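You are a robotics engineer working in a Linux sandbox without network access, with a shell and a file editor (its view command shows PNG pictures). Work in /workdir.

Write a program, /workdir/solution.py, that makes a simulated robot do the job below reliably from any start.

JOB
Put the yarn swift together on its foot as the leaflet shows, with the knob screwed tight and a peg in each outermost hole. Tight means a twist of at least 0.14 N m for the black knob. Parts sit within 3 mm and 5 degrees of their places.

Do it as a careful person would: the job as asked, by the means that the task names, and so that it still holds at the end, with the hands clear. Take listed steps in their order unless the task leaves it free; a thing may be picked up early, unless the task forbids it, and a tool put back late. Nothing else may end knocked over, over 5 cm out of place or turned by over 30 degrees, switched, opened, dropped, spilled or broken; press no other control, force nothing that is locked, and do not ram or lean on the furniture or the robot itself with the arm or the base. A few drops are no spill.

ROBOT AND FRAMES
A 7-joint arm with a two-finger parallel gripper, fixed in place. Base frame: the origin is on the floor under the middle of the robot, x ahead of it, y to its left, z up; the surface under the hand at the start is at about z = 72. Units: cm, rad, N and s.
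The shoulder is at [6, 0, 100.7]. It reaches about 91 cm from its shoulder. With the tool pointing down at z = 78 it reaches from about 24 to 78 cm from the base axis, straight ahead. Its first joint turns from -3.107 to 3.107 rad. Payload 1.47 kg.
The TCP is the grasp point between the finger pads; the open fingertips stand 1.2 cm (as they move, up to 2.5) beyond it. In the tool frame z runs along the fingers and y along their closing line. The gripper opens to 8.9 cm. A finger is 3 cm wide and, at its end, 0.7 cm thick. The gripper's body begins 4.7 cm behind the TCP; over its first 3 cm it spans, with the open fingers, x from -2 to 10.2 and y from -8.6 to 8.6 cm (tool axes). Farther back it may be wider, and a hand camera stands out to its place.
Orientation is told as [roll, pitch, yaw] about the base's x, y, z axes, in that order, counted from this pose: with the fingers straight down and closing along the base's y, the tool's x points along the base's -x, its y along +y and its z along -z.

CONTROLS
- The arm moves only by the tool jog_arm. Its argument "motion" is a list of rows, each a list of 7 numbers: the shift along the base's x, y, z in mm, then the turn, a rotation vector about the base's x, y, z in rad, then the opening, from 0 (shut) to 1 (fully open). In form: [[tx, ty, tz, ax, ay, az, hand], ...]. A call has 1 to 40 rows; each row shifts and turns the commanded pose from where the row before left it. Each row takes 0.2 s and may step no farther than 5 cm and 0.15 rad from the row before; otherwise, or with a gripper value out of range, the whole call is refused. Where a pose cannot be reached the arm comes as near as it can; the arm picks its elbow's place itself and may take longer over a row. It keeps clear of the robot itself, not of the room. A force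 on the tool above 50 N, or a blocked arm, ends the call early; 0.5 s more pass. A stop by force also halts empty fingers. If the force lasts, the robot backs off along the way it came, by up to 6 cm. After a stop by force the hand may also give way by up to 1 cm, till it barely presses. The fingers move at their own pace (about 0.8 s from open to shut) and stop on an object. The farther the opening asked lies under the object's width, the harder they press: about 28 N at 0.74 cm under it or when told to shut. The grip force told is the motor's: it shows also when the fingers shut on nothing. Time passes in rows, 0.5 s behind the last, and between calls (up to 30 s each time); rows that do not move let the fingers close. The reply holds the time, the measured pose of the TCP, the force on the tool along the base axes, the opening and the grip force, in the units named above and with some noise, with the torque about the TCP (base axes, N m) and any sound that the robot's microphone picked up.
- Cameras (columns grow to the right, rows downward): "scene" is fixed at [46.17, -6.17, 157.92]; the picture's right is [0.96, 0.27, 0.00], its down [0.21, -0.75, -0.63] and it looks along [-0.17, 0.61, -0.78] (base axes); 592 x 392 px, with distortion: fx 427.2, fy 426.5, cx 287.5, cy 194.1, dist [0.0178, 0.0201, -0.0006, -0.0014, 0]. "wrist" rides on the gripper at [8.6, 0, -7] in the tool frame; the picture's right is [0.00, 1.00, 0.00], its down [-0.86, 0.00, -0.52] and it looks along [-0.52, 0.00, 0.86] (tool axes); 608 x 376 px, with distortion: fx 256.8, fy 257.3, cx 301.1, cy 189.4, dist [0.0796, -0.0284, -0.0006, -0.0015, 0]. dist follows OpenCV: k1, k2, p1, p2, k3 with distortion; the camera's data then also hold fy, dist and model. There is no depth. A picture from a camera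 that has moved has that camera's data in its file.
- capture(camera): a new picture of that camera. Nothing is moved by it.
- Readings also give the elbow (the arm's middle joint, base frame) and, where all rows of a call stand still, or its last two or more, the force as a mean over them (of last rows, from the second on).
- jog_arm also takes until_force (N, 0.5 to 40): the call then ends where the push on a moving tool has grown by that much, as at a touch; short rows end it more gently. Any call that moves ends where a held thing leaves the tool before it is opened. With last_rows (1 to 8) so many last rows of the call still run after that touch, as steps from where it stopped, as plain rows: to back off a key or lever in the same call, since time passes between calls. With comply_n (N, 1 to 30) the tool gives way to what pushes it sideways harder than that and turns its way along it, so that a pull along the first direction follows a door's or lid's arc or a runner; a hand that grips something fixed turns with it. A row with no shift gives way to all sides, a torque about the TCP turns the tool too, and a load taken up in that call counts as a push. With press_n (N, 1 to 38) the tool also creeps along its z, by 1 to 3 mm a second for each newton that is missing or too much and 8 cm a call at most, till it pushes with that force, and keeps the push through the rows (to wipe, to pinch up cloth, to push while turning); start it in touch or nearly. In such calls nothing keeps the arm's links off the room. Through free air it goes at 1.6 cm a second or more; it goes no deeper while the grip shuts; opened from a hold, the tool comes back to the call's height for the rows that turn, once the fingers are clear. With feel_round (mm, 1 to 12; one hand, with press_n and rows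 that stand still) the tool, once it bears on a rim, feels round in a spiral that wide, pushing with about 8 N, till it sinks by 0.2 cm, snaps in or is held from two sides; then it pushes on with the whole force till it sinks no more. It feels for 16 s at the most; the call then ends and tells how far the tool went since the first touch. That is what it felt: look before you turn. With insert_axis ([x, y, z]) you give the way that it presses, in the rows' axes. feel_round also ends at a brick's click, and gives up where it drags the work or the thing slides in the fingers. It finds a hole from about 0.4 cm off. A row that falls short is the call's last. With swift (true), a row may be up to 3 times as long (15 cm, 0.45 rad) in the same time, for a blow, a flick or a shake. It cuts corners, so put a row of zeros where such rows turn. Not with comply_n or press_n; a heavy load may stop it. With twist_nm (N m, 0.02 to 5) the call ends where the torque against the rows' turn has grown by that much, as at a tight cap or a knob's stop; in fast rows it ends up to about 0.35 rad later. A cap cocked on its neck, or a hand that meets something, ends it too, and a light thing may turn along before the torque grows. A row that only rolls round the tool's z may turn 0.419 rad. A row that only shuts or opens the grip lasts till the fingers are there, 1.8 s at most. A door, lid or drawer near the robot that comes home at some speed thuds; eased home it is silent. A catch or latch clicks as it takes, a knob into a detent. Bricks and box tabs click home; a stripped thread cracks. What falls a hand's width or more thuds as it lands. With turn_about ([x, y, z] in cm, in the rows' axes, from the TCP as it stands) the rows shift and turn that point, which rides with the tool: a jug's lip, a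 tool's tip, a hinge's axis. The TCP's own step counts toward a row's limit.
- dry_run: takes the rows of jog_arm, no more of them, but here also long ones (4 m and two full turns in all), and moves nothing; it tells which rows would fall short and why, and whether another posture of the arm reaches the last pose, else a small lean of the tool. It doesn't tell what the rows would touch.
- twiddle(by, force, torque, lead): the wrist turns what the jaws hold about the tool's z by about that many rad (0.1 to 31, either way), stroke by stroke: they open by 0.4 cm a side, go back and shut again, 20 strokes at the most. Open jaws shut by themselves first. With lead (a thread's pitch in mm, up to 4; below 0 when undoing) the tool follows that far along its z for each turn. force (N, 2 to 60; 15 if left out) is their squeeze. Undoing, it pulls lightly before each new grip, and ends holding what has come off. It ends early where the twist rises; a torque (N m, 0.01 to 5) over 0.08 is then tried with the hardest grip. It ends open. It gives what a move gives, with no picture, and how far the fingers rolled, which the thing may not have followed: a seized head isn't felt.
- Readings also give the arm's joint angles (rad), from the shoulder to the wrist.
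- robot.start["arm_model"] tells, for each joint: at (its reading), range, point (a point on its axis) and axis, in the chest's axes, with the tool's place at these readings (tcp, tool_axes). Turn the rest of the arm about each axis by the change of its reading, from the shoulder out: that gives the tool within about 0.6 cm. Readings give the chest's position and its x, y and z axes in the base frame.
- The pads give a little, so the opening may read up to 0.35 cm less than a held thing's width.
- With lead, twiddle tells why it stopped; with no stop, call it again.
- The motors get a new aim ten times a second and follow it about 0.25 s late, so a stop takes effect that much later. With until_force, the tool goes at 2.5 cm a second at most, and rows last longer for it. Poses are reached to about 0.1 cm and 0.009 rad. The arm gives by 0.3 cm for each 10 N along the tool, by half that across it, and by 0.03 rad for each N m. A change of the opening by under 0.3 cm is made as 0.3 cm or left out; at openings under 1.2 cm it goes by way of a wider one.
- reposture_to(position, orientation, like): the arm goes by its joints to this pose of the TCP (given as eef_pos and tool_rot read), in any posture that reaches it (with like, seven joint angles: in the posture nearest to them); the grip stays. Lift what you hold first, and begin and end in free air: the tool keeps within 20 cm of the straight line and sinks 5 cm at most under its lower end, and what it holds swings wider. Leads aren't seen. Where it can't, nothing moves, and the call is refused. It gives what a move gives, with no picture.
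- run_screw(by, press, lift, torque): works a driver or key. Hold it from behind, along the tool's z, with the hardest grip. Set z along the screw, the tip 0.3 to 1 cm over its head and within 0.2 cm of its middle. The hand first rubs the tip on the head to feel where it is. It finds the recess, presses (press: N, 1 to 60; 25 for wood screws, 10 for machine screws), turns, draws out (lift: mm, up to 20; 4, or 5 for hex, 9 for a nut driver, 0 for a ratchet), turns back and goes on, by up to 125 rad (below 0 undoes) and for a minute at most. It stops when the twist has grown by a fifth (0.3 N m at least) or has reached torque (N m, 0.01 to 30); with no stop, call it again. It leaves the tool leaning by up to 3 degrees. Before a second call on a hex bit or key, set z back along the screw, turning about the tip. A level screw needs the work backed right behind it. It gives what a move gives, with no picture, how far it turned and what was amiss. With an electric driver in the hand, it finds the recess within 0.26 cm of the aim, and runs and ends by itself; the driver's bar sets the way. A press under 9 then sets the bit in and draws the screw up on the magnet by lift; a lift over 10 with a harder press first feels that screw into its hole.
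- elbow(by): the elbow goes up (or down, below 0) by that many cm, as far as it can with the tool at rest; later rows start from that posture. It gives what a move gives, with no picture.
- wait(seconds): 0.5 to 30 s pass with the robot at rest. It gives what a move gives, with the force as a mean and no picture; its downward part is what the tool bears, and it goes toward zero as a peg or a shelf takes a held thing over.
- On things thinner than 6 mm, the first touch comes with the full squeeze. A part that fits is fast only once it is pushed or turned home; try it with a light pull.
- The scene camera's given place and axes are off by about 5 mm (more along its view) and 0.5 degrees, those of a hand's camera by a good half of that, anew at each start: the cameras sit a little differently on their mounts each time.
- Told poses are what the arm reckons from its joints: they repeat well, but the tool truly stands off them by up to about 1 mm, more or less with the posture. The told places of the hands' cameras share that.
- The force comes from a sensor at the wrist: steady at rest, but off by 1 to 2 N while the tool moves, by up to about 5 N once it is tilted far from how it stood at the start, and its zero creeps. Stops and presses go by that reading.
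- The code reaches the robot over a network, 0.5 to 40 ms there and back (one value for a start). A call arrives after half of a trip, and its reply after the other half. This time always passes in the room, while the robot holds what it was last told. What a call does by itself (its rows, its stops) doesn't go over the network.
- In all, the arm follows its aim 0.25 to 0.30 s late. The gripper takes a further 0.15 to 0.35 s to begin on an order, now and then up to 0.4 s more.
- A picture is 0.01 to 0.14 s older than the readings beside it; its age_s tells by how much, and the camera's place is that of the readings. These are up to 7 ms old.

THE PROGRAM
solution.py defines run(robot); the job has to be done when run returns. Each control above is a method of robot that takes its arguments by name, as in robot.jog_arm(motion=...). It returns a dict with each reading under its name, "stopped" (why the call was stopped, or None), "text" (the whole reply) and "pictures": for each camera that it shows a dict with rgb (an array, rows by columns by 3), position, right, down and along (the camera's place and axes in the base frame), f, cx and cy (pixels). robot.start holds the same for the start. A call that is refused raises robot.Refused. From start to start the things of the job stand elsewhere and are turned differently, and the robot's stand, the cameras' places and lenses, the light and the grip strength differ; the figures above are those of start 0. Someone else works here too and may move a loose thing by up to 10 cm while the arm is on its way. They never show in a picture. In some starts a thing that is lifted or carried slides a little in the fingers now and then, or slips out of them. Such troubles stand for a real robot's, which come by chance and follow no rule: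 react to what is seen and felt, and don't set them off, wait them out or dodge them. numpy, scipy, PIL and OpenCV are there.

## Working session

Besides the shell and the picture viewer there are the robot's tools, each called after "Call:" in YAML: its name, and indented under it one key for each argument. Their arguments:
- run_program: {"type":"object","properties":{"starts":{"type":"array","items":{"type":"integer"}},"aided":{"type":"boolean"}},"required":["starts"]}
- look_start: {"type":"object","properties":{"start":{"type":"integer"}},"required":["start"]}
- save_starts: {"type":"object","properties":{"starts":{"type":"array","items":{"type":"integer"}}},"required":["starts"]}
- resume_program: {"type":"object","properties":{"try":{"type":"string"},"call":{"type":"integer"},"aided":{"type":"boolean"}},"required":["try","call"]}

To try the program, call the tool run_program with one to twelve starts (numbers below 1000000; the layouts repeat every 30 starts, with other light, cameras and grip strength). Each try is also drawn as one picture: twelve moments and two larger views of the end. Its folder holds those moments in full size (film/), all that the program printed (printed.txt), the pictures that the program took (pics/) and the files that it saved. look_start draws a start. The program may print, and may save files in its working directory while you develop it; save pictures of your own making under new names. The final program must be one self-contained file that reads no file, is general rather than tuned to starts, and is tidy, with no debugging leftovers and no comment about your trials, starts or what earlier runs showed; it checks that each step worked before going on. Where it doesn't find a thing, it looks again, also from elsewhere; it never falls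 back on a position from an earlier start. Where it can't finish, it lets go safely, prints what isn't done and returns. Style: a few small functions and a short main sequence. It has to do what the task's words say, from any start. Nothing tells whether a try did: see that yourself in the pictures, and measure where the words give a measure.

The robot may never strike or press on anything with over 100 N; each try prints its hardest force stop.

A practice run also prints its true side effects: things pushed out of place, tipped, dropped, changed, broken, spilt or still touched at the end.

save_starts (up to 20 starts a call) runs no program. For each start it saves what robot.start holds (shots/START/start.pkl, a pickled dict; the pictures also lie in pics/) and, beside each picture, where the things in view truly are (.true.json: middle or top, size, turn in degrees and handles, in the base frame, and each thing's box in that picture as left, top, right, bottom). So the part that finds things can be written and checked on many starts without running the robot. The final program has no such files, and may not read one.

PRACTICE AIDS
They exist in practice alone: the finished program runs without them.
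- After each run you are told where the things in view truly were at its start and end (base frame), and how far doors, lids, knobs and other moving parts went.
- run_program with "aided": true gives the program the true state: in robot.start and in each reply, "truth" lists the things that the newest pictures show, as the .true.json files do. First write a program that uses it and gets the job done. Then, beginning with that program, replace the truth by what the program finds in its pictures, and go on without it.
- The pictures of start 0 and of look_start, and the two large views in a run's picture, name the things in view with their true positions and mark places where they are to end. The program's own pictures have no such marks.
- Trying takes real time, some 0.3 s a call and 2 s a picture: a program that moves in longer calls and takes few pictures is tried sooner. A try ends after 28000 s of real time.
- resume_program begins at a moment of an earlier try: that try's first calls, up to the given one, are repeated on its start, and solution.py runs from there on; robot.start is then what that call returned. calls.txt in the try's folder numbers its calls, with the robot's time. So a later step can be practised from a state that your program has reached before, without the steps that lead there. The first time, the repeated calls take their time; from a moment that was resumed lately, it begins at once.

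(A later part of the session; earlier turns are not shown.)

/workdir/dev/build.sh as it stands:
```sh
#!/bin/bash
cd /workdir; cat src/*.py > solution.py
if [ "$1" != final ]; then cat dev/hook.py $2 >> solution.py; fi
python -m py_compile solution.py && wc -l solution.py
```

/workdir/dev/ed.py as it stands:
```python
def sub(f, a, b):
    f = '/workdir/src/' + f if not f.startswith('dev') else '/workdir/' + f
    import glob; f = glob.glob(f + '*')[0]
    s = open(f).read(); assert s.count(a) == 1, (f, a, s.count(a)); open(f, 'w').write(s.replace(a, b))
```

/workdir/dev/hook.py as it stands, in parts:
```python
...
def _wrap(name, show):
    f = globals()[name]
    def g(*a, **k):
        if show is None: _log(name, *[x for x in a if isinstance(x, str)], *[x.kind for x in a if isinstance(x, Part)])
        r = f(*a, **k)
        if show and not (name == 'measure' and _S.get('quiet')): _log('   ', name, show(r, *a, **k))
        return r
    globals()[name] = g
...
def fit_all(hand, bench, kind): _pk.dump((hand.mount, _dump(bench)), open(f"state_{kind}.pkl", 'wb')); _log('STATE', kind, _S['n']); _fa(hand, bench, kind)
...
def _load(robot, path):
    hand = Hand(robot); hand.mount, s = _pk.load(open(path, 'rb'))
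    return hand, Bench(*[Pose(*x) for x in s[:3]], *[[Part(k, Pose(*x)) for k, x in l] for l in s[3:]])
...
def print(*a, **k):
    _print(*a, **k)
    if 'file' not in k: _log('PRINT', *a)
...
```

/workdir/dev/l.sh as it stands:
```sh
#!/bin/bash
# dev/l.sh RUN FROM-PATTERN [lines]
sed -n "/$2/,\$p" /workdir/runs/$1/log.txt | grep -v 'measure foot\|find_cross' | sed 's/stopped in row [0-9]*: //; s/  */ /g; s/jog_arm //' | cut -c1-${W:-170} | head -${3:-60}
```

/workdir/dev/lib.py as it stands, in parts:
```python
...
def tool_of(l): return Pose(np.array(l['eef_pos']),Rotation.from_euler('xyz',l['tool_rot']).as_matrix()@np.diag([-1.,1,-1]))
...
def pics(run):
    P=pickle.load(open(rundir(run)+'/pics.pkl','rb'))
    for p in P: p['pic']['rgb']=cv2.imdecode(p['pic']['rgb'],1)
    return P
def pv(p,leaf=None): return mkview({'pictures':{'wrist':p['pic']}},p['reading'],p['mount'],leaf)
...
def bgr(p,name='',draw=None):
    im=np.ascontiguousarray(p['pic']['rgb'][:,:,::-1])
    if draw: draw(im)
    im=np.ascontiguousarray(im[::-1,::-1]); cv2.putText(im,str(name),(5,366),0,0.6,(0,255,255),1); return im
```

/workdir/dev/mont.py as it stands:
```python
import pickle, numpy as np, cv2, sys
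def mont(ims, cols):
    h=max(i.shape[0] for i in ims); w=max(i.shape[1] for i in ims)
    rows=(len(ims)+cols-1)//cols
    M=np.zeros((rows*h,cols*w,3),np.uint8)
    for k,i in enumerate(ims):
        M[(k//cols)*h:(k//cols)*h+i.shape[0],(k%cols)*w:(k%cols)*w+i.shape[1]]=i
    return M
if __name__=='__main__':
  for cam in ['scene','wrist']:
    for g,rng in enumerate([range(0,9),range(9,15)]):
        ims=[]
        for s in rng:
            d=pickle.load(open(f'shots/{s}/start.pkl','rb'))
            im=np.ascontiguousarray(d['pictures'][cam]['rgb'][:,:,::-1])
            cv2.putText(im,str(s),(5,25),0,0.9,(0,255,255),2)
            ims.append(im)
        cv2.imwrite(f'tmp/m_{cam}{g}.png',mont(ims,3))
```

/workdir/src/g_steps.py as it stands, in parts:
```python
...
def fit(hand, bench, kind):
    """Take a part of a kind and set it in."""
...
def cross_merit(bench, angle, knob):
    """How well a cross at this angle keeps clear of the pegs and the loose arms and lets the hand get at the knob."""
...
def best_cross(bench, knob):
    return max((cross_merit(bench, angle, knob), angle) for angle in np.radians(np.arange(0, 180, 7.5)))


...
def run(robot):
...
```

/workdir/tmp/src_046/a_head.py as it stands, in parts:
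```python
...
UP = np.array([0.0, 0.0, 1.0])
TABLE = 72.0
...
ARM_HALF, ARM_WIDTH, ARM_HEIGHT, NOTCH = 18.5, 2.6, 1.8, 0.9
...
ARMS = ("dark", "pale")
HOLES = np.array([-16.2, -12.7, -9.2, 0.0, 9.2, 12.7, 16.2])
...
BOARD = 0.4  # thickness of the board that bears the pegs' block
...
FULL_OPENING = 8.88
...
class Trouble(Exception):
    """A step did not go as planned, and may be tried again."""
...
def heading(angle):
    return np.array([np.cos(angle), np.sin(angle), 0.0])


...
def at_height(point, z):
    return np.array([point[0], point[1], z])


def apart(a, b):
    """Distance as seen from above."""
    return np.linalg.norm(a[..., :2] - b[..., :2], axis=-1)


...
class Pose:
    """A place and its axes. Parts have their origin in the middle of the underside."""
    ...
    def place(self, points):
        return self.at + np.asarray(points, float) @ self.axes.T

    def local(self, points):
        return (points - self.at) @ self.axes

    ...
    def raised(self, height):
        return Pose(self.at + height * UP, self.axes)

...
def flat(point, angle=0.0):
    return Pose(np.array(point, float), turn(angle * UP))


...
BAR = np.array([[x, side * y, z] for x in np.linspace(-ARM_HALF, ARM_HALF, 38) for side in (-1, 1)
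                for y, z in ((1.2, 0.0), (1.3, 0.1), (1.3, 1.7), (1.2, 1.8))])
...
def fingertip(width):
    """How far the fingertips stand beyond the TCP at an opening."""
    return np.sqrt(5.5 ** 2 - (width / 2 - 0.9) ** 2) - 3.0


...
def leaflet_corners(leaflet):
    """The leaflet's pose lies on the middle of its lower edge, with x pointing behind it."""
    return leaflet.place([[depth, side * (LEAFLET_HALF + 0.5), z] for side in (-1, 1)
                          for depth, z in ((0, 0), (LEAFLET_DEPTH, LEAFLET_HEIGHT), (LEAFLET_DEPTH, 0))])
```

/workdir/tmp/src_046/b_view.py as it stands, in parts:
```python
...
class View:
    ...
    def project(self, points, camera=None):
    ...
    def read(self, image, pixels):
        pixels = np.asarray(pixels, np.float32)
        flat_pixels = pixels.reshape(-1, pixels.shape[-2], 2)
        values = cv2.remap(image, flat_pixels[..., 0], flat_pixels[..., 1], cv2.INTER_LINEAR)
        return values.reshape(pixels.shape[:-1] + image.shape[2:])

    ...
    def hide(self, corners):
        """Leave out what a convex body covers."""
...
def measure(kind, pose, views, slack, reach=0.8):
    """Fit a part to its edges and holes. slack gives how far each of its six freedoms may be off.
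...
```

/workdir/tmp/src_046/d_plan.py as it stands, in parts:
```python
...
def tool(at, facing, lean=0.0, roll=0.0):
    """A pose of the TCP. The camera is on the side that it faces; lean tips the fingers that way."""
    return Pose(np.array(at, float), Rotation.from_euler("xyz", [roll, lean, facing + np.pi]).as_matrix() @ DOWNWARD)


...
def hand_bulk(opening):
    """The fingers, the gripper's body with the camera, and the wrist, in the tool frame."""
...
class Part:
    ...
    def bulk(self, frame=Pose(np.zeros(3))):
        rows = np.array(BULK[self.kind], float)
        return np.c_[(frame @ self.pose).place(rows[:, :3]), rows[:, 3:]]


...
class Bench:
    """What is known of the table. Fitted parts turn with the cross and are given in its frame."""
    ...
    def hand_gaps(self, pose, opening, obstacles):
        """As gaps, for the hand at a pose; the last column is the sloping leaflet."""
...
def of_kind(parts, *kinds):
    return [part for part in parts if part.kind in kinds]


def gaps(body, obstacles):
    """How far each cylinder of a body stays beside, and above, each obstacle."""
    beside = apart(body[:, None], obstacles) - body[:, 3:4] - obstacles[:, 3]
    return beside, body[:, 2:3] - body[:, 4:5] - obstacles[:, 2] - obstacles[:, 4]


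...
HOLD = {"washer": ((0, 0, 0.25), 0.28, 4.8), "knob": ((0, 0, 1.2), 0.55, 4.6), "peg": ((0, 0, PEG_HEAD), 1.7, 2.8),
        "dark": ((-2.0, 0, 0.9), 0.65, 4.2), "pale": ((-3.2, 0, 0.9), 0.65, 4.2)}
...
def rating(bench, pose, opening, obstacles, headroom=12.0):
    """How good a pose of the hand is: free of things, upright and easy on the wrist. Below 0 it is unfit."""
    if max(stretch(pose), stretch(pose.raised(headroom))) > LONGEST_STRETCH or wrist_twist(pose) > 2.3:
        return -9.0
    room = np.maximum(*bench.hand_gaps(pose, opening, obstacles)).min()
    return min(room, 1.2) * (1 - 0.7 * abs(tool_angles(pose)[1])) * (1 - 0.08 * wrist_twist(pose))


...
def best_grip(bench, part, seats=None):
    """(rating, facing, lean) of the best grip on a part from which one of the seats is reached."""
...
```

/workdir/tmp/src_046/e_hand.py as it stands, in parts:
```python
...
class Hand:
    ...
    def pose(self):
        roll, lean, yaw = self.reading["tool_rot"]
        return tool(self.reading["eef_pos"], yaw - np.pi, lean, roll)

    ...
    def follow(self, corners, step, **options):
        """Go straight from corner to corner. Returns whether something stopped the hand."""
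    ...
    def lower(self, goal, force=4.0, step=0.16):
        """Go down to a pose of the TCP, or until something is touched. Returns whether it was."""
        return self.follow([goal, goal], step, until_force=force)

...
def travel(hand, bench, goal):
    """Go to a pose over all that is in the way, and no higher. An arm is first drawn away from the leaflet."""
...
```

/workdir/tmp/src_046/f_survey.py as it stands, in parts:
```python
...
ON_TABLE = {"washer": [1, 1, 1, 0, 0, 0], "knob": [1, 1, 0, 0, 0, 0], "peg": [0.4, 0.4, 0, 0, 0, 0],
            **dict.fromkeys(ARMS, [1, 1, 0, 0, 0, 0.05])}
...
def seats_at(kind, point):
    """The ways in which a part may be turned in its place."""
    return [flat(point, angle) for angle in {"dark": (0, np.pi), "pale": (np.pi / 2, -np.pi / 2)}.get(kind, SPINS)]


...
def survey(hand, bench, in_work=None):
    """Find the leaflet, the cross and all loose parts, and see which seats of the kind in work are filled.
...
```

```bash
cd /workdir; grep -n -B7 'knob has moved' runs/051_start103/log.txt runs/046_start70/log.txt | grep 'measure knob\|pic\|PRINT\|pick' | sed 's/  */ /g; s/runs.//; s/.log.txt//' | cut -c1-170; grep -h 'measure knob.*views 1' -A1 runs/0{46,51}*/log.txt | grep -B1 'jog_arm' | grep -o 'share [0-9.]*' | sort | tr '\n' ' ' | sed 's/share //g'
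```

```text
051_start103-114-pick knob
051_start103-115- [113] pic 30 [32.77, 50.99, 85.18] [0.0, -0.004, -2.442]
051_start103-116- [115] pic 31 [41.8, 40.3, 85.14] [0.0, -0.004, -2.442]
051_start103-117- measure knob [37.35 45.69 72. ] ang 0.0 tilt 0.0 moved [0.04 0.03 0. ] share 0.90 views 2 | err [ 0.05 -0.01 0. ] truetilt 0
051_start103-118- [117] pic 32 [37.3, 45.75, 79.62] [-0.003, 0.002, -2.442]
051_start103-119- measure knob [37.35 45.69 72. ] ang 0.0 tilt 0.0 moved [0. 0. 0.] share 0.00 views 1 | err [-8.25 2.39 0. ] truetilt 0
051_start103:120:PRINT the knob has moved; looking again
051_start103-132-pick knob
051_start103-133- [126] pic 36 [52.3, 46.94, 86.73] [-0.007, 0.199, 2.093]
051_start103-134- [128] pic 37 [40.27, 39.85, 85.39] [0.003, 0.199, 2.094]
051_start103-135- measure knob [46.44 42.95 72.4 ] ang 0.0 tilt 0.0 moved [-0.02 -0.1 0. ] share 0.47 views 2 | err [-0.06 -0.15 0.4 ] truetilt 0
051_start103-136- [130] pic 38 [46.31, 43.1, 80.02] [0.0, 0.103, 2.093]
051_start103-137- measure knob [46.48 42.9 72.4 ] ang 0.0 tilt 0.0 moved [ 0.03 -0.05 0. ] share 0.06 views 1 | err [-0.02 -0.2 0.4 ] truetilt 0
051_start103:138:PRINT the knob has moved; looking again
051_start103-150-pick knob
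051_start103-151- [139] pic 42 [52.23, 46.79, 86.03] [-0.002, 0.203, 2.094]
051_start103-152- [141] pic 43 [40.29, 39.91, 85.54] [0.002, 0.197, 2.094]
051_start103-153- measure knob [46.49 42.92 72.4 ] ang 0.0 tilt 0.0 moved [ 0.05 -0.1 0. ] share 0.48 views 2 | err [-0.01 -0.18 0.4 ] truetilt 0
051_start103-154- [143] pic 44 [46.38, 43.05, 79.94] [-0.002, 0.099, 2.092]
051_start103-155- measure knob [46.59 42.85 72.4 ] ang 0.0 tilt 0.0 moved [ 0.1 -0.08 0. ] share 0.28 views 1 | err [ 0.09 -0.25 0.4 ] truetilt 0
051_start103:156:PRINT the knob has moved; looking again
051_start103-168-pick knob
051_start103-169- [152] pic 48 [52.36, 46.9, 85.58] [-0.004, 0.199, 2.093]
051_start103-170- [154] pic 49 [40.17, 39.78, 85.43] [0.0, 0.199, 2.094]
051_start103-171- measure knob [46.63 43.05 72.4 ] ang 0.0 tilt 0.0 moved [0.16 0.04 0. ] share 0.41 views 2 | err [ 0.13 -0.05 0.4 ] truetilt 0
051_start103-172- [156] pic 50 [46.57, 43.25, 80.0] [0.002, 0.098, 2.094]
051_start103-173- measure knob [46.69 42.99 72.4 ] ang 0.0 tilt 0.0 moved [ 0.06 -0.06 0. ] share 0.19 views 1 | err [ 0.19 -0.11 0.4 ] truetilt 0
051_start103:174:PRINT the knob has moved; looking again
046_start70-127-pick knob
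046_start70-128- [114] pic 36 [42.85, 31.33, 85.09] [0.002, 0.0, 2.445]
046_start70-129- [116] pic 37 [33.82, 20.53, 85.13] [0.002, 0.0, 2.445]
046_start70-130- measure knob [38.37 25.94 72. ] ang 0.0 tilt 0.0 moved [ 0.04 -0. 0. ] share 0.93 views 2 | err [-0.03 -0.06 0. ] truetilt 0
046_start70-131- [118] pic 38 [38.38, 25.96, 79.56] [0.002, 0.0, 2.445]
046_start70-132- measure knob [38.37 25.94 72. ] ang 0.0 tilt 0.0 moved [0. 0. 0.] share 0.00 views 1 | err [-4.53 2.74 0. ] truetilt 0
046_start70:133:PRINT the knob has moved; looking again
0.60 0.65 0.72 0.75 0.78 0.81 0.82 0.84 0.85 0.85 0.85 0.88 0.88 0.90 0.90 0.90 0.91 0.93 0.94 0.96 1.00 1.00 
```

```bash
cd /workdir && cat > tmp/kp.py <<'EOF'
exec(open('/workdir/dev/lib.py').read())
import re,os
from multiprocessing import Pool
def job(run):
    if not os.path.exists(run+'/pics.pkl'): return []
    L=open(run+'/log.txt').read().split('\n'); P=pics(run); out=[]; last=[]
    for i,l in enumerate(L):
        m=re.search(r'\] pic (\d+)',l)
        if m: last.append(int(m[1]))
        m=re.search(r'measure knob \[(.*?)\] .* moved \[(.*?)\].*views 2',l)
        if m:
            at=np.array(m[1].split(),float)-np.array(m[2].split(),float); idx=last[-2:]; tag='pick'; reach=0.6
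        else:
            m=re.search(r'sight knob \[(.*?)\]',l)
            if not m: continue
            at=np.array(m[1].split(),float); idx=last[-3:]; tag='over'; reach=0.8
        T=[t for j in idx for t in P[j]['truth'] if t['name']=='black knob']
        if not T: continue
        V=[pv(P[j]) for j in idx]; z=T[0]['centre'][2]-1
        s=[measure('knob',flat(at_height(at,h)),V,ON_TABLE['knob'],reach)[1] for h in (72,72.4)]
        free=measure('knob',flat(at_height(at,72.2)),V,[1,1,.5,0,0,0],reach)[0].at[2]
        out.append((run,tag,z,at[2],s[0],s[1],free))
    return out
R=sum(Pool(2).map(job,sorted(glob.glob('runs/04[06]_*')+glob.glob('runs/051_*')+glob.glob('runs/039_*'))),[])
for tag in ('pick','over'):
    A=np.array([r[2:] for r in R if r[1]==tag]); t=A[:,0]>72.2
    print(tag,len(A),'wrong now',((A[:,1]>72.2)!=t).sum(),'by share',((A[:,3]>A[:,2])!=t).sum(),'by free',((A[:,4]>72.2)!=t).sum(),'margin',np.percentile(np.where(t,A[:,3]-A[:,2],A[:,2]-A[:,3]),[0,5,50]),'free err',np.percentile(A[:,4]-A[:,0],[0,5,50,95,100]))
for r in R:
    if '103' in r[0]: print(r[1],np.array(r[2:]))
EOF
python tmp/kp.py; python - <<'EOF'
exec(open('/workdir/dev/lib.py').read())
P=pics('051_start103'); ims=[bgr(P[i],i) for i in (34,36,37,38)]
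cv2.imwrite('tmp/a.png',np.vstack([np.hstack(ims[:2]),np.hstack(ims[2:])]))
EOF
```

```text
pick 47 wrong now 3 by share 0 by free 0 margin [0.12 0.13 0.26] free err [-0.03 -0.02  0.03  0.08  0.12]
over 179 wrong now 4 by share 3 by free 0 margin [-0.04  0.04  0.14] free err [-0.3  -0.09  0.01  0.13  0.19]
over [72.   72.    0.99  0.89 72.07]
over [72.   72.    0.98  0.91 72.13]
over [72.   72.    0.96  0.85 72.1 ]
over [72.   72.    0.95  0.84 72.07]
pick [72.   72.    0.9   0.63 71.99]
over [72.   72.4   0.76  0.6  72.19]
pick [72.   72.4   0.65  0.47 72.02]
over [72.   72.4   0.74  0.61 72.17]
pick [72.   72.4   0.66  0.48 72.04]
over [72.   72.4   0.74  0.6  72.19]
pick [72.   72.4   0.65  0.41 72.02]
over [72.   72.    0.71  0.58 72.13]
pick [72.   72.    0.76  0.51 72.01]
```

View /workdir/tmp/a.png

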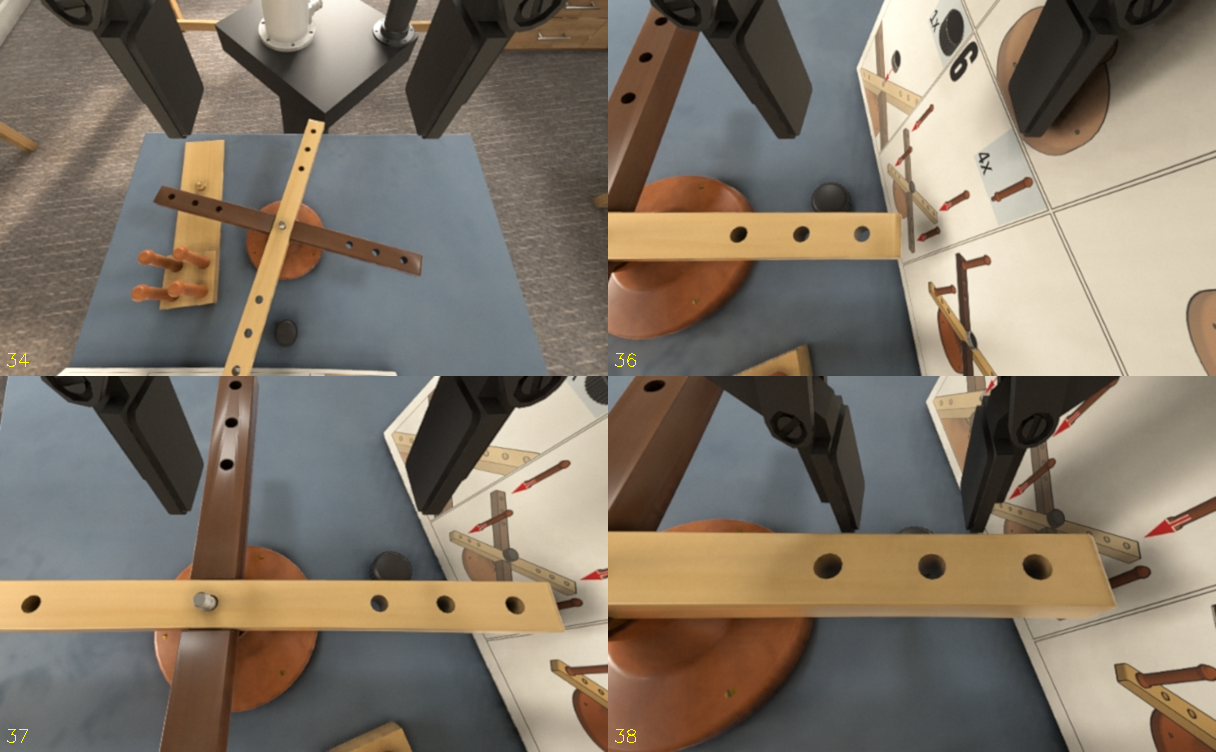

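```bash
cd /workdir && grep -l 'has moved\|not where' runs/0{25,33,35,37,39,40,46,51}_*/printed.txt | while read f; do echo $f $(grep 'has moved\|not where' $f | sort | uniq -c | cut -c1-45); done; ls -d runs/0{25,33,35,37,39,40,46,47,51}_* | wc -l; cat > tmp/mk.py <<'EOF'
exec(open('/workdir/dev/lib.py').read())
from multiprocessing import Pool
def load(path):
    mount,s=pickle.load(open(path,'rb')); return Bench(*[Pose(*x) for x in s[:3]],*[[Part(k,Pose(*x)) for k,x in l] for l in s[3:]])
def job(run):
    b=load(run+'/state_knob.pkl'); knob=of_kind(b.loose,'knob')[0]; k0=knob.pose.at.copy(); rng=np.random.default_rng(1); out=[]; c0=b.cross
    while len(out)<12:
        at=at_height(k0+rng.uniform(4,10)*heading(rng.uniform(0,7)),72)
        if apart(at,b.foot.at)<8.3 or b.leaflet.local(at)[0]>-2.5 or min(apart(at,p.pose.at) for p in of_kind(b.loose,'peg'))<5: continue
        knob.pose=flat(at); b.cross=c0; g=best_grip(b,knob)[0]
        loc=abs(c0.local(at)[:2]); d=loc.min() if loc.max()<21 else 9
        best=-9
        for sgn in (-1,1):
            for a in np.radians(np.arange(7.5,61,7.5)):
                b.cross=flat(c0.at,c0.angle+sgn*a)
                arms=np.vstack([p.bulk(b.cross) for p in of_kind(b.fitted,*ARMS)])
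                if min(gaps(arms,p.bulk())[0].min() for p in of_kind(b.loose,'peg'))<1: break
                if g<0.5 : best=max(best,best_grip(b,knob)[0])
        out.append((g,d,best,apart(at,b.foot.at),b.leaflet.local(at)[0]))
    return out
R=np.array(sum(Pool(2).map(job,sorted(glob.glob('runs/051_*'))),[]))
print(len(R),'no room',(R[:,0]<0).mean(),'tight',((R[:,0]>0)&(R[:,0]<.3)).mean(),'near arm but grip',((R[:,0]>0)&(R[:,1]<4.5)).mean(),'no room after swing',((R[:,0]<0)&(R[:,2]<0)).mean())
print(R[(R[:,0]<0)&(R[:,2]<0.4)])
EOF
time python tmp/mk.py
```

```text
runs/025_start3/printed.txt 1 the knob has moved; looking again
runs/033_start12/printed.txt 1 the pale is not where it was; looking
runs/040_start60/printed.txt 1 the dark has moved; looking again
runs/040_start65/printed.txt 1 the knob has moved; looking again
runs/040_start72/printed.txt 8 the pale is not where it was; looking
runs/046_start70/printed.txt 1 the knob has moved; looking again
runs/051_start103/printed.txt 4 the knob has moved; looking again
78
144 no room 0.1736111111111111 tight 0.18055555555555555 near arm but grip 0.25 no room after swing 0.0
[[ -9.     1.31   0.28   8.65 -20.15]
 [ -9.     4.68   0.31   9.01  -8.03]
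 [ -9.     1.14   0.37   9.45 -16.59]]
real	0m44.685s
user	1m22.109s
sys	0m0.048s
```

```bash
cd /workdir && cat > tmp/mk2.py <<'EOF'
exec(open('/workdir/dev/lib.py').read())
from multiprocessing import Pool
def load(path):
    mount,s=pickle.load(open(path,'rb')); return Bench(*[Pose(*x) for x in s[:3]],*[[Part(k,Pose(*x)) for k,x in l] for l in s[3:]])
def job(run):
    b=load(run+'/state_washer.pkl'); knob=of_kind(b.loose,'knob')[0]
    m0,a0=best_cross(b,None); m1,a1=best_cross(b,knob)
    b.fitted=[Part(kind, seats_at(kind, 0 * UP)[0]) for kind in ARMS]; b.loose=of_kind(b.loose,'peg','block','knob'); s=''
    for a in np.radians(np.arange(-45,45,7.5)):
        b.cross=flat(b.cross.at,a0+a); arms=np.vstack([p.bulk(b.cross) for p in b.fitted])
        tp=min(gaps(arms,p.bulk())[0].min() for p in of_kind(b.loose,'peg')); 
        s+=f" {max(tp,0):.0f}/{max(best_grip(b,knob)[0],0)*10:.0f}/{max(gaps(arms,knob.bulk())[0].min(),0):.0f}"+('*' if abs(a)<.01 else '')
    return f"{int(run.split('start')[1])%30} {m0:.2f} {m1:.2f} r{apart(knob.pose.at,b.foot.at):.0f} |"+s
runs=sorted(glob.glob('runs/051_*'))+['runs/039_start31','runs/039_start33','runs/040_start65']
print('\n'.join(Pool(2).map(job,runs)))
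EOF
time python tmp/mk2.py
```

```text
10 1.04 0.56 r10 | 1/0/0 1/2/0 2/3/1 3/4/3 5/2/4 7/3/4 10/3/3* 10/4/1 8/2/0 6/0/0 4/1/0 2/2/0
11 1.03 0.95 r16 | 0/12/6 0/12/8 0/12/7 0/11/5 0/10/3 2/9/2 4/0/0* 6/3/0 7/0/0 5/3/1 3/12/3 1/12/4
12 1.06 1.04 r17 | 0/8/3 0/8/5 1/8/7 2/8/9 4/8/8 6/8/6 8/6/4* 10/6/2 8/0/0 6/2/0 4/0/0 2/8/1
13 0.99 0.97 r12 | 0/10/2 0/4/1 0/0/0 0/3/0 2/0/0 4/0/0 5/6/1* 5/12/3 3/12/4 2/12/5 0/11/5 0/11/3
14 1.02 1.01 r10 | 0/0/0 0/0/0 2/3/0 4/0/0 6/0/0 8/4/1 10/7/2* 10/9/3 8/9/4 5/8/3 3/6/2 1/3/1
0 1.09 1.09 r16 | 1/0/0 2/2/0 3/0/0 4/9/2 6/10/4 8/11/5 10/11/7* 10/11/8 8/11/6 6/11/4 3/10/2 1/3/0
2 1.06 1.06 r13 | 1/10/2 1/2/0 3/0/0 4/3/0 6/0/0 8/3/1 11/11/2* 11/12/4 9/12/5 7/12/6 4/11/5 2/11/3
4 0.96 0.96 r18 | 0/10/6 0/10/4 0/9/2 0/3/0 0/5/0 2/3/0 3/10/2* 3/11/4 2/12/6 1/12/8 0/11/9 0/11/8
6 1.03 0.96 r10 | 0/7/2 0/3/1 0/1/0 1/0/0 4/3/0 6/0/0 8/0/0* 8/2/0 6/5/1 4/8/3 2/8/4 0/8/3
7 1.04 1.00 r13 | 0/10/5 0/10/4 0/9/2 1/6/1 3/0/0 5/3/0 7/0/0* 9/0/0 7/11/2 5/11/3 3/11/5 1/11/6
8 1.05 1.05 r26 | 0/12/12 1/12/10 2/12/8 3/12/7 5/12/6 8/12/6 10/12/7* 10/12/8 7/12/10 5/12/12 3/12/15 1/12/14
9 1.07 1.03 r10 | 0/1/0 0/3/0 1/0/0 2/2/0 4/8/2 6/8/3 9/7/4* 10/4/4 8/7/3 6/8/2 3/3/1 1/0/0
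1 1.08 0.85 r10 | 0/8/3 1/9/4 2/8/3 4/6/2 6/2/1 8/0/0 10/0/0* 9/3/0 7/0/0 5/0/0 3/2/0 1/4/2
3 0.99 0.99 r15 | 0/9/2 0/1/0 0/0/0 1/0/0 3/0/0 5/11/2 7/11/4* 6/11/5 4/11/7 3/11/7 1/10/5 0/10/4
5 1.04 1.04 r16 | 0/9/3 0/8/1 0/0/0 0/3/0 1/0/0 3/8/1 5/12/3* 8/12/5 8/12/7 6/11/8 4/11/6 2/10/5
real	0m38.400s
user	1m10.974s
sys	0m0.154s
```

```bash
cd /workdir && cd dev && python - <<'EOF'
from ed import sub
sub('f_','''def sight(kind, bench):
''','''def measure_loose(kind, guess, views, reach):
    """As measure, for a part at rest. The knob may lie on the table or on the board."""
    heights = (TABLE, TABLE + BOARD) if kind == "knob" else (guess.at[2],)
    fits = [measure(kind, guess.raised(z - guess.at[2]), views, ON_TABLE[kind], reach) for z in heights]
    return max(fits, key=lambda fit: fit[1])


def sight(kind, bench):
''')
sub('f_','''    if kind == "knob":
        heights = [measure(kind, guess, views, [1, 1, 0.5, 0, 0, 0])[0].at[2] for guess in guesses]
        guesses = [flat(at_height(guess.at, TABLE + BOARD * (z > TABLE + BOARD / 2))) for guess, z in zip(guesses, heights)]
    fits = [measure(kind, guess, views, ON_TABLE[kind]) for guess in guesses]
''','''    fits = [measure_loose(kind, guess, views, 0.8) for guess in guesses]
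''')
sub('f_','''            view.hide(leaflet_corners(bench.leaflet))
        bench.loose = [part''','''            view.hide(leaflet_corners(bench.leaflet))
            for arm in of_kind(bench.fitted, *ARMS):
                view.hide((bench.cross @ arm.pose).place(BAR[abs(BAR[:, 0]) == ARM_HALF]))
        bench.loose = [part''')
sub('g_','''measure(part.kind, part.pose, views, ON_TABLE[part.kind], 0.6)''','''measure_loose(part.kind, part.pose, views, 0.6)''')
sub('g_','''    """Take a part of a kind and set it in."""
''','''    """Take a part of a kind and set it in; or, if the knob has got under the cross, first turn that away."""
    if kind == "knob" and uncover(hand, bench, of_kind(bench.loose, kind)[0]):
        return
''')
sub('g_','''    to_pale = min([gaps(trial.fitted[0].bulk(trial.cross), arm.bulk())[0].min() for arm in of_kind(bench.loose, "pale")])
''','''    to_pale = min([gaps(trial.fitted[0].bulk(trial.cross), arm.bulk())[0].min() for arm in of_kind(bench.loose, "pale")], default=9.0)
''')
sub('g_','''    to_knob = best_grip(trial, knob)[0] if knob else 1.0
    return min(to_pegs / 3, to_pale / 1.5, to_knob / 0.7, 1.0)''','''    to_knob = min(best_grip(trial, knob)[0] / 0.7, gaps(arms, knob.bulk())[0].min() / 2) if knob else 1.0
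    return min(to_pegs / 3, to_pale / 1.5, to_knob, 1.0)''')
sub('g_','''def free_spot(bench):
''','''def swing_cross(hand, bench, angle):
    """Turn the cross, which spins freely, with an arm between the open fingers."""
    hand.opening = HOLD["pale"][2]
    angles, obstacles = np.linspace(bench.cross.angle, angle, 8), replace(bench, fitted=[]).obstacles()
    ways = [[tool(bench.cross.at + HOLES[-2] * heading(a + arm) + (0.5 + fingertip(hand.opening)) * UP, a + arm + flip) for a in angles]
            for arm in np.arange(4) * np.pi / 2 for flip in (0, np.pi)]
    way = max(ways, key=lambda poses: min(rating(bench, pose, hand.opening, obstacles) for pose in poses))
    travel(hand, bench, way[0].raised(3.0))
    if hand.lower(way[0]) or hand.follow(way, 0.3, until_force=5.0):
        raise Trouble("the cross does not turn")
    bench.cross = flat(bench.cross.at, angle)


def uncover(hand, bench, knob):
    """Swing the cross if it keeps the hand from the knob, but past no peg. Returns whether it was swung."""
    now = bench.cross.angle
    angles = [now]
    if cross_merit(bench, now, knob) < 0.5:
        for side in (-1, 1):
            angles += takewhile(lambda angle: cross_merit(bench, angle, None) > 0.4, now + side * np.radians(np.arange(10, 61, 5)))
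    best = max(angles, key=lambda angle: cross_merit(bench, angle, knob) - 0.1 * abs(angle - now))
    if best != now:
        swing_cross(hand, bench, best)
    return best != now


def free_spot(bench):
''')
sub('a_','from itertools import permutations, product','from itertools import permutations, product, takewhile')
EOF
cd ..; grep -n 'STATE knob\|\[12[0-6]\]' runs/051_start103/log.txt | cut -c1-100; cp runs/051_start103/state_knob.pkl tmp/st.pkl; cat > tmp/x.py <<'EOF'

def _run(robot):
    hand, bench = _load(robot, '/workdir/tmp/st.pkl')
    survey(hand, bench, 'knob')
    fit_all(hand, bench, 'knob')
EOF
cat >> dev/hook.py <<'EOF'
_wrap('swing_cross', lambda r, hand, bench, angle: np.degrees(angle))
EOF
dev/build.sh dev tmp/x.py
```

```text
113:STATE knob 111
122:  [120] pic 33 [20.83, 44.9, 106.03] [0.0, 0.0, -0.787]
123:  [122] pic 34 [37.06, 37.2, 105.97] [0.0, 0.119, -2.353]
124:  [124] pic 35 [48.33, 18.83, 105.97] [0.0, 0.002, 2.36]
133:  [126] pic 36 [52.3, 46.94, 86.73] [-0.007, 0.199, 2.093]
1386 solution.py
```

Call:
resume_program:
  try: "051_start103"
  call: 118
  aided: true

```text
start 103: the program ran to its end; ended at 551 s after 49 calls; force stops 0; side effects: none; picture: runs/052_start103/film.png
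truly, at the start (base frame, cm): brass washer middle [42.1, 16.8, 73.4], turned -39.0 degrees; dark swift arm middle [24.7, 46.8, 72.9], turned -46.0 degrees; pale swift arm middle [23.4, 57.6, 72.9], turned 148.0 degrees; swift peg middle [54.3, 28.7, 77.5], turned -39.0 degrees; swift peg middle [51.3, 31.1, 77.5], turned -39.0 degrees; swift peg middle [51.9, 25.7, 77.5], turned -39.0 degrees; swift peg middle [48.9, 28.1, 77.5], turned -39.0 degrees; black knob middle [37.3, 45.7, 73.0], turned -128.0 degrees; peg board middle [45.0, 20.3, 73.0], turned -39.0 degrees
truly, at the end (base frame, cm): dark swift arm middle [37.9, 33.6, 78.6], turned 25.0 degrees; pale swift arm middle [37.9, 33.6, 78.6], turned 113.0 degrees; swift peg middle [54.3, 28.7, 77.5], turned -39.0 degrees; swift peg middle [51.3, 31.1, 77.5], turned -39.0 degrees; swift peg middle [51.9, 25.7, 77.5], turned -39.0 degrees; swift peg middle [48.9, 28.1, 77.5], turned -39.0 degrees; black knob middle [37.8, 33.6, 80.6], turned 160.0 degrees; peg board middle [45.0, 20.3, 73.0], turned -39.0 degrees; leaflet middle [61.5, 48.1, 85.3], turned -47.0 degrees; light switch rocker middle [74.6, 50.6, 119.3], turned to 7.0 degrees (shut -7.0, open 7.0)
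truly, parts that move: light switch rocker turns from -7 (shut) to 7 (open) degrees: 7 at the start, 7 to 7 on the way, 7 at the end
```

```bash
cd /workdir && dev/l.sh 052_start103 'survey' 70 | grep -v 'pic \|sight peg'
```

```text
survey knob
 measure cross [37.87 33.64 77.7 ] ang 119.8 tilt 0.0 moved [0.07 0.03 0. ] share 0.79 views 3 | err [0.07 0.04 0. ] truetilt 0
 measure knob [37.88 33.65 79.71] ang 119.8 tilt 0.0 moved [0. 0. 0.11] share 0.16 views 3 | err [-8.62 -9.45 7.71] truetilt 0
 is_seated False knob
 sight knob [46.52 43.05 72. ] [ 0.02 -0.05 0. ] ;
STATE knob 6
 [8] t=304.5 [48.98, 39.98, 80.49] F [-0.3, 0.0, 0.1] w 4.21 
 [9] t=309.8 [49.82, 37.92, 80.57] F [-0.1, 0.0, -0.1] w 4.21 
 swing_cross 109.8376968240062
survey knob
 measure cross [37.87 33.61 77.7 ] ang 115.1 tilt 0.0 moved [0.08 0. 0. ] share 0.49 views 3 | err [-0.03 0.01 0. ] truetilt 0
 measure knob [37.88 33.62 79.95] ang 115.1 tilt 0.0 moved [0. 0.01 0.35] share 0.10 views 3 | err [-8.62 -9.48 7.95] truetilt 0
 is_seated False knob
 sight knob [46.52 43.04 72. ] [ 0.02 -0.06 0. ] ;
pick knob
 measure knob [46.49 43.06 72. ] ang 0.0 tilt 0.0 moved [-0.03 0.03 0. ] share 0.98 views 2 | err [-0.01 -0.04 0. ] truetilt 0
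 measure knob [46.3 43.13 72.4 ] ang 0.0 tilt 0.0 moved [-0.22 0.1 0. ] share 0.64 views 2 | err [-0.2 0.03 0.4 ] truetilt 0
 measure knob [46.48 43.05 72. ] ang 0.0 tilt 0.0 moved [-0.01 -0.01 0. ] share 0.93 views 1 | err [-0.02 -0.05 0. ] truetilt 0
 [23] t=347.2 [46.48, 43.09, 75.22] F [0.0, -0.3, 0.0] w 4.64 
insert
 measure knob [37.9 33.58 82.15] ang -135.1 tilt 0.2 moved [ 0.08 0.02 -0.06] share 0.70 views 1 | err [ 0.1 -0.03 -0.05] truetilt 0
 measure knob [37.9 33.58 82.15] ang -135.1 tilt 0.2 moved [ 0.08 0.02 -0.06] share 0.70 views 1 | err [ 0.1 -0.03 -0.05] truetilt 0
 measure cross [37.93 33.6 77.7 ] ang 115.1 tilt 0.0 moved [ 0. -0.02 0. ] share 0.60 views 1 | err [0.03 0. 0. ] truetilt 0
 sight_seat [37.93 33.6 79.6 ] shift [0. 0. 0.]
 [31] t=362.1 [37.86, 33.61, 83.6] F [0.0, -0.1, 0.4] w 3.08 TOUCH 
 [32] t=363.1 [37.86, 33.6, 83.6] F [-0.3, -0.4, 1.0] w 3.08 TOUCH 
 [33] t=364.1 [37.86, 33.6, 83.6] F [0.1, -0.6, 0.7] w 3.08 TOUCH 
 [34] t=365.4 [37.86, 33.6, 83.6] F [-0.2, -0.5, 0.1] w 3.08 TOUCH 
 [35] t=366.5 [37.87, 33.6, 83.6] F [0.1, -1.0, 0.0] w 3.08 TOUCH 
 let_go knob [37.93 33.61 80.31] F [0.0, -0.8, 0.3]
tighten
 [40] twiddle t=425.8 [37.87, 33.56, 83.15] F [-0.1, -0.4, 0.2] w 4.67 14.992 
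 [41] twiddle t=489.8 [37.82, 33.61, 82.95] F [0.0, -0.2, 0.2] w 4.64 14.992 
 [42] twiddle t=537.0 [37.89, 33.66, 82.87] F [-0.1, -0.1, -0.1] w 4.64 the twist at the wrist rose to the torque asked for 7.61 
survey knob
 measure cross [37.86 33.62 77.7 ] ang 115.1 tilt 0.0 moved [0.07 0. 0. ] share 0.50 views 3 | err [-0.04 0.02 0. ] truetilt 0
 measure knob [37.84 33.59 79.73] ang 115.1 tilt 0.1 moved [-0.02 -0.03 0.13] share 0.97 views 3 | err [ 0.04 -0.01 0.13] truetilt 0
 is_seated True knob
real 225 cpu 10 calls 49 pics 13
```

```bash
cd /workdir && cd dev && python - <<'EOF'
from ed import sub
sub('g_','''    angles, obstacles = np.linspace(bench.cross.angle, angle, 8), replace(bench, fitted=[]).obstacles()
''','''    play = np.sign(angle - bench.cross.angle) * (hand.opening - ARM_WIDTH) / 2 / HOLES[-2]
    angles, obstacles = np.linspace(bench.cross.angle, angle + play, 8), replace(bench, fitted=[]).obstacles()
''')
EOF
cd ..; cat > dev/leaf.py <<'EOF'
exec(open('/workdir/dev/lib.py').read())
import os
for a in sys.argv[1:]:
  for run in sorted(glob.glob(f'runs/{a}*')):
    if not os.path.exists(run+'/pics.pkl'): continue
    P=pickle.load(open(run+'/pics.pkl','rb')); last={}; out=[]
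    for i,p in enumerate(P):
        for t in p['truth'] or []:
            if t['name'] in ('leaflet','peg board') and 'centre' in t:
                c=np.array(t['centre'])
                if t['name'] in last and np.linalg.norm(c-last[t['name']][0])>0.15: out.append(f"{t['name']} pic{last[t['name']][1]}-{i} {c-last[t['name']][0]}")
                last[t['name']]=(c,i)
    if out: print(run,out)
EOF
python dev/leaf.py 037 039 040 046 051 052
```

```text
runs/051_start103 ['leaflet pic35-36 [0.3 0.3 0. ]', 'leaflet pic41-42 [0.3 0.4 0. ]', 'leaflet pic53-54 [0.2 0.2 0. ]']
runs/052_start103 ['leaflet pic6-7 [0.5 0.4 0. ]']
```

```bash
cd /workdir && grep 'pic [678] ' runs/052_start103/log.txt; cat > tmp/lf.py <<'EOF'
exec(open('/workdir/dev/lib.py').read())
mount,s=pickle.load(open('tmp/st.pkl','rb')); b=Bench(*[Pose(*x) for x in s[:3]],*[[Part(k,Pose(*x)) for k,x in l] for l in s[3:]])
P=pics('052_start103'); print([t for t in P[6]['truth']+P[4]['truth'] if t['name']=='leaflet'], b.leaflet.at, np.degrees(b.leaflet.angle), b.leaflet.place([9.65,0,0]))
pose=tool_of(P[6]['reading']); print(P[6]['reading']['elbow'],P[6]['reading']['contact_force'])
rows=hand_bulk(FULL_OPENING); be,ab=b.hand_gaps(pose,FULL_OPENING,b.obstacles())
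for k in np.argsort(ab[:,-1])[:6]: print(rows[k],ab[k,-1],b.leaflet.local(pose.place(rows[k,:3])))
ims=[bgr(P[i],i) for i in (6,7)]; cv2.imwrite('tmp/a.png',np.hstack(ims))
EOF
python tmp/lf.py; grep -n '' runs/052_start103/calls.txt | sed -n 132,140p
```

```text
  [18] pic 6 [40.52, 39.53, 85.06] [0.002, -0.006, -1.049]
  [20] pic 7 [52.56, 46.51, 86.51] [0.0, 0.004, -1.051]
  [22] pic 8 [46.47, 43.05, 79.52] [-0.004, -0.004, -1.044]
[{'name': 'leaflet', 'centre': [61.0, 47.7, 85.3], 'size': [42.0, 19.3, 26.5], 'yaw': -46.0, 'tilt': 0, 'foot_top_z': [72.0, 98.5]}, {'name': 'leaflet', 'centre': [61.0, 47.7, 85.3], 'size': [42.0, 19.3, 26.5], 'yaw': -46.0, 'tilt': 0, 'foot_top_z': [72.0, 98.5]}] [54.16 41.34 72.  ] 45.15311082942235 [60.96 48.18 72.  ]
[28.68, 0.2, 119.88] [-0.1, -0.2, 0.0]
[1.15 4.79 0.86 0.35 0.35] 18.38180355378438 [-5.98  8.23 12.2 ]
[0.38 4.79 0.86 0.35 0.35] 18.663398608819627 [-6.18  7.5  12.21]
[-0.38  4.79  0.86  0.35  0.35] 18.94499366385486 [-6.38  6.76 12.21]
[-1.15  4.79  0.86  0.35  0.35] 19.2265887188901 [-6.58  6.02 12.22]
[ 1.15  4.79 -0.34  0.35  0.35] 19.58235738320582 [-5.98  8.24 13.4 ]
[ 0.75  7.89 -5.14  0.75  0.75] 19.681993732852934 [-3.09  7.07 18.21]
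132:132 322.0 s capture
133:133 326.2 s jog_arm
134:134 326.2 s capture
135:135 336.9 s jog_arm
136:136 336.9 s capture
137:137 339.5 s jog_arm
138:138 339.5 s capture
139:139 342.8 s jog_arm
140:140 342.8 s capture
```

```bash
cd /workdir && cat > tmp/lf2.py <<'EOF'
exec(open('/workdir/dev/lib.py').read())
ims=[]
for run,idx in (('040_start72',(25,23)),('051_start103',(33,35))):
  mount,s=pickle.load(open(f'runs/{run}/state_washer.pkl','rb')); L=Pose(*s[2]); P=pics(run)
  for i in idx:
    v=pv(P[i])
    def draw(im):
        for d,c in ((19.3,(0,0,255)),(15,(0,255,0))):
          for side in (-21,21):
            pts=L.place([[d*t,side,26.5*t] for t in np.linspace(0,1,21)]); pts=pts[v.camera.local(pts)[:,2]>3]
            for q in v.project(pts): cv2.circle(im,tuple(int(x) for x in q),1,c,-1)
    ims.append(bgr(P[i],i,draw))
cv2.imwrite('tmp/a.png',np.vstack([np.hstack(ims[:2]),np.hstack(ims[2:])]))
EOF
python tmp/lf2.py
```

```text
(no output)
```

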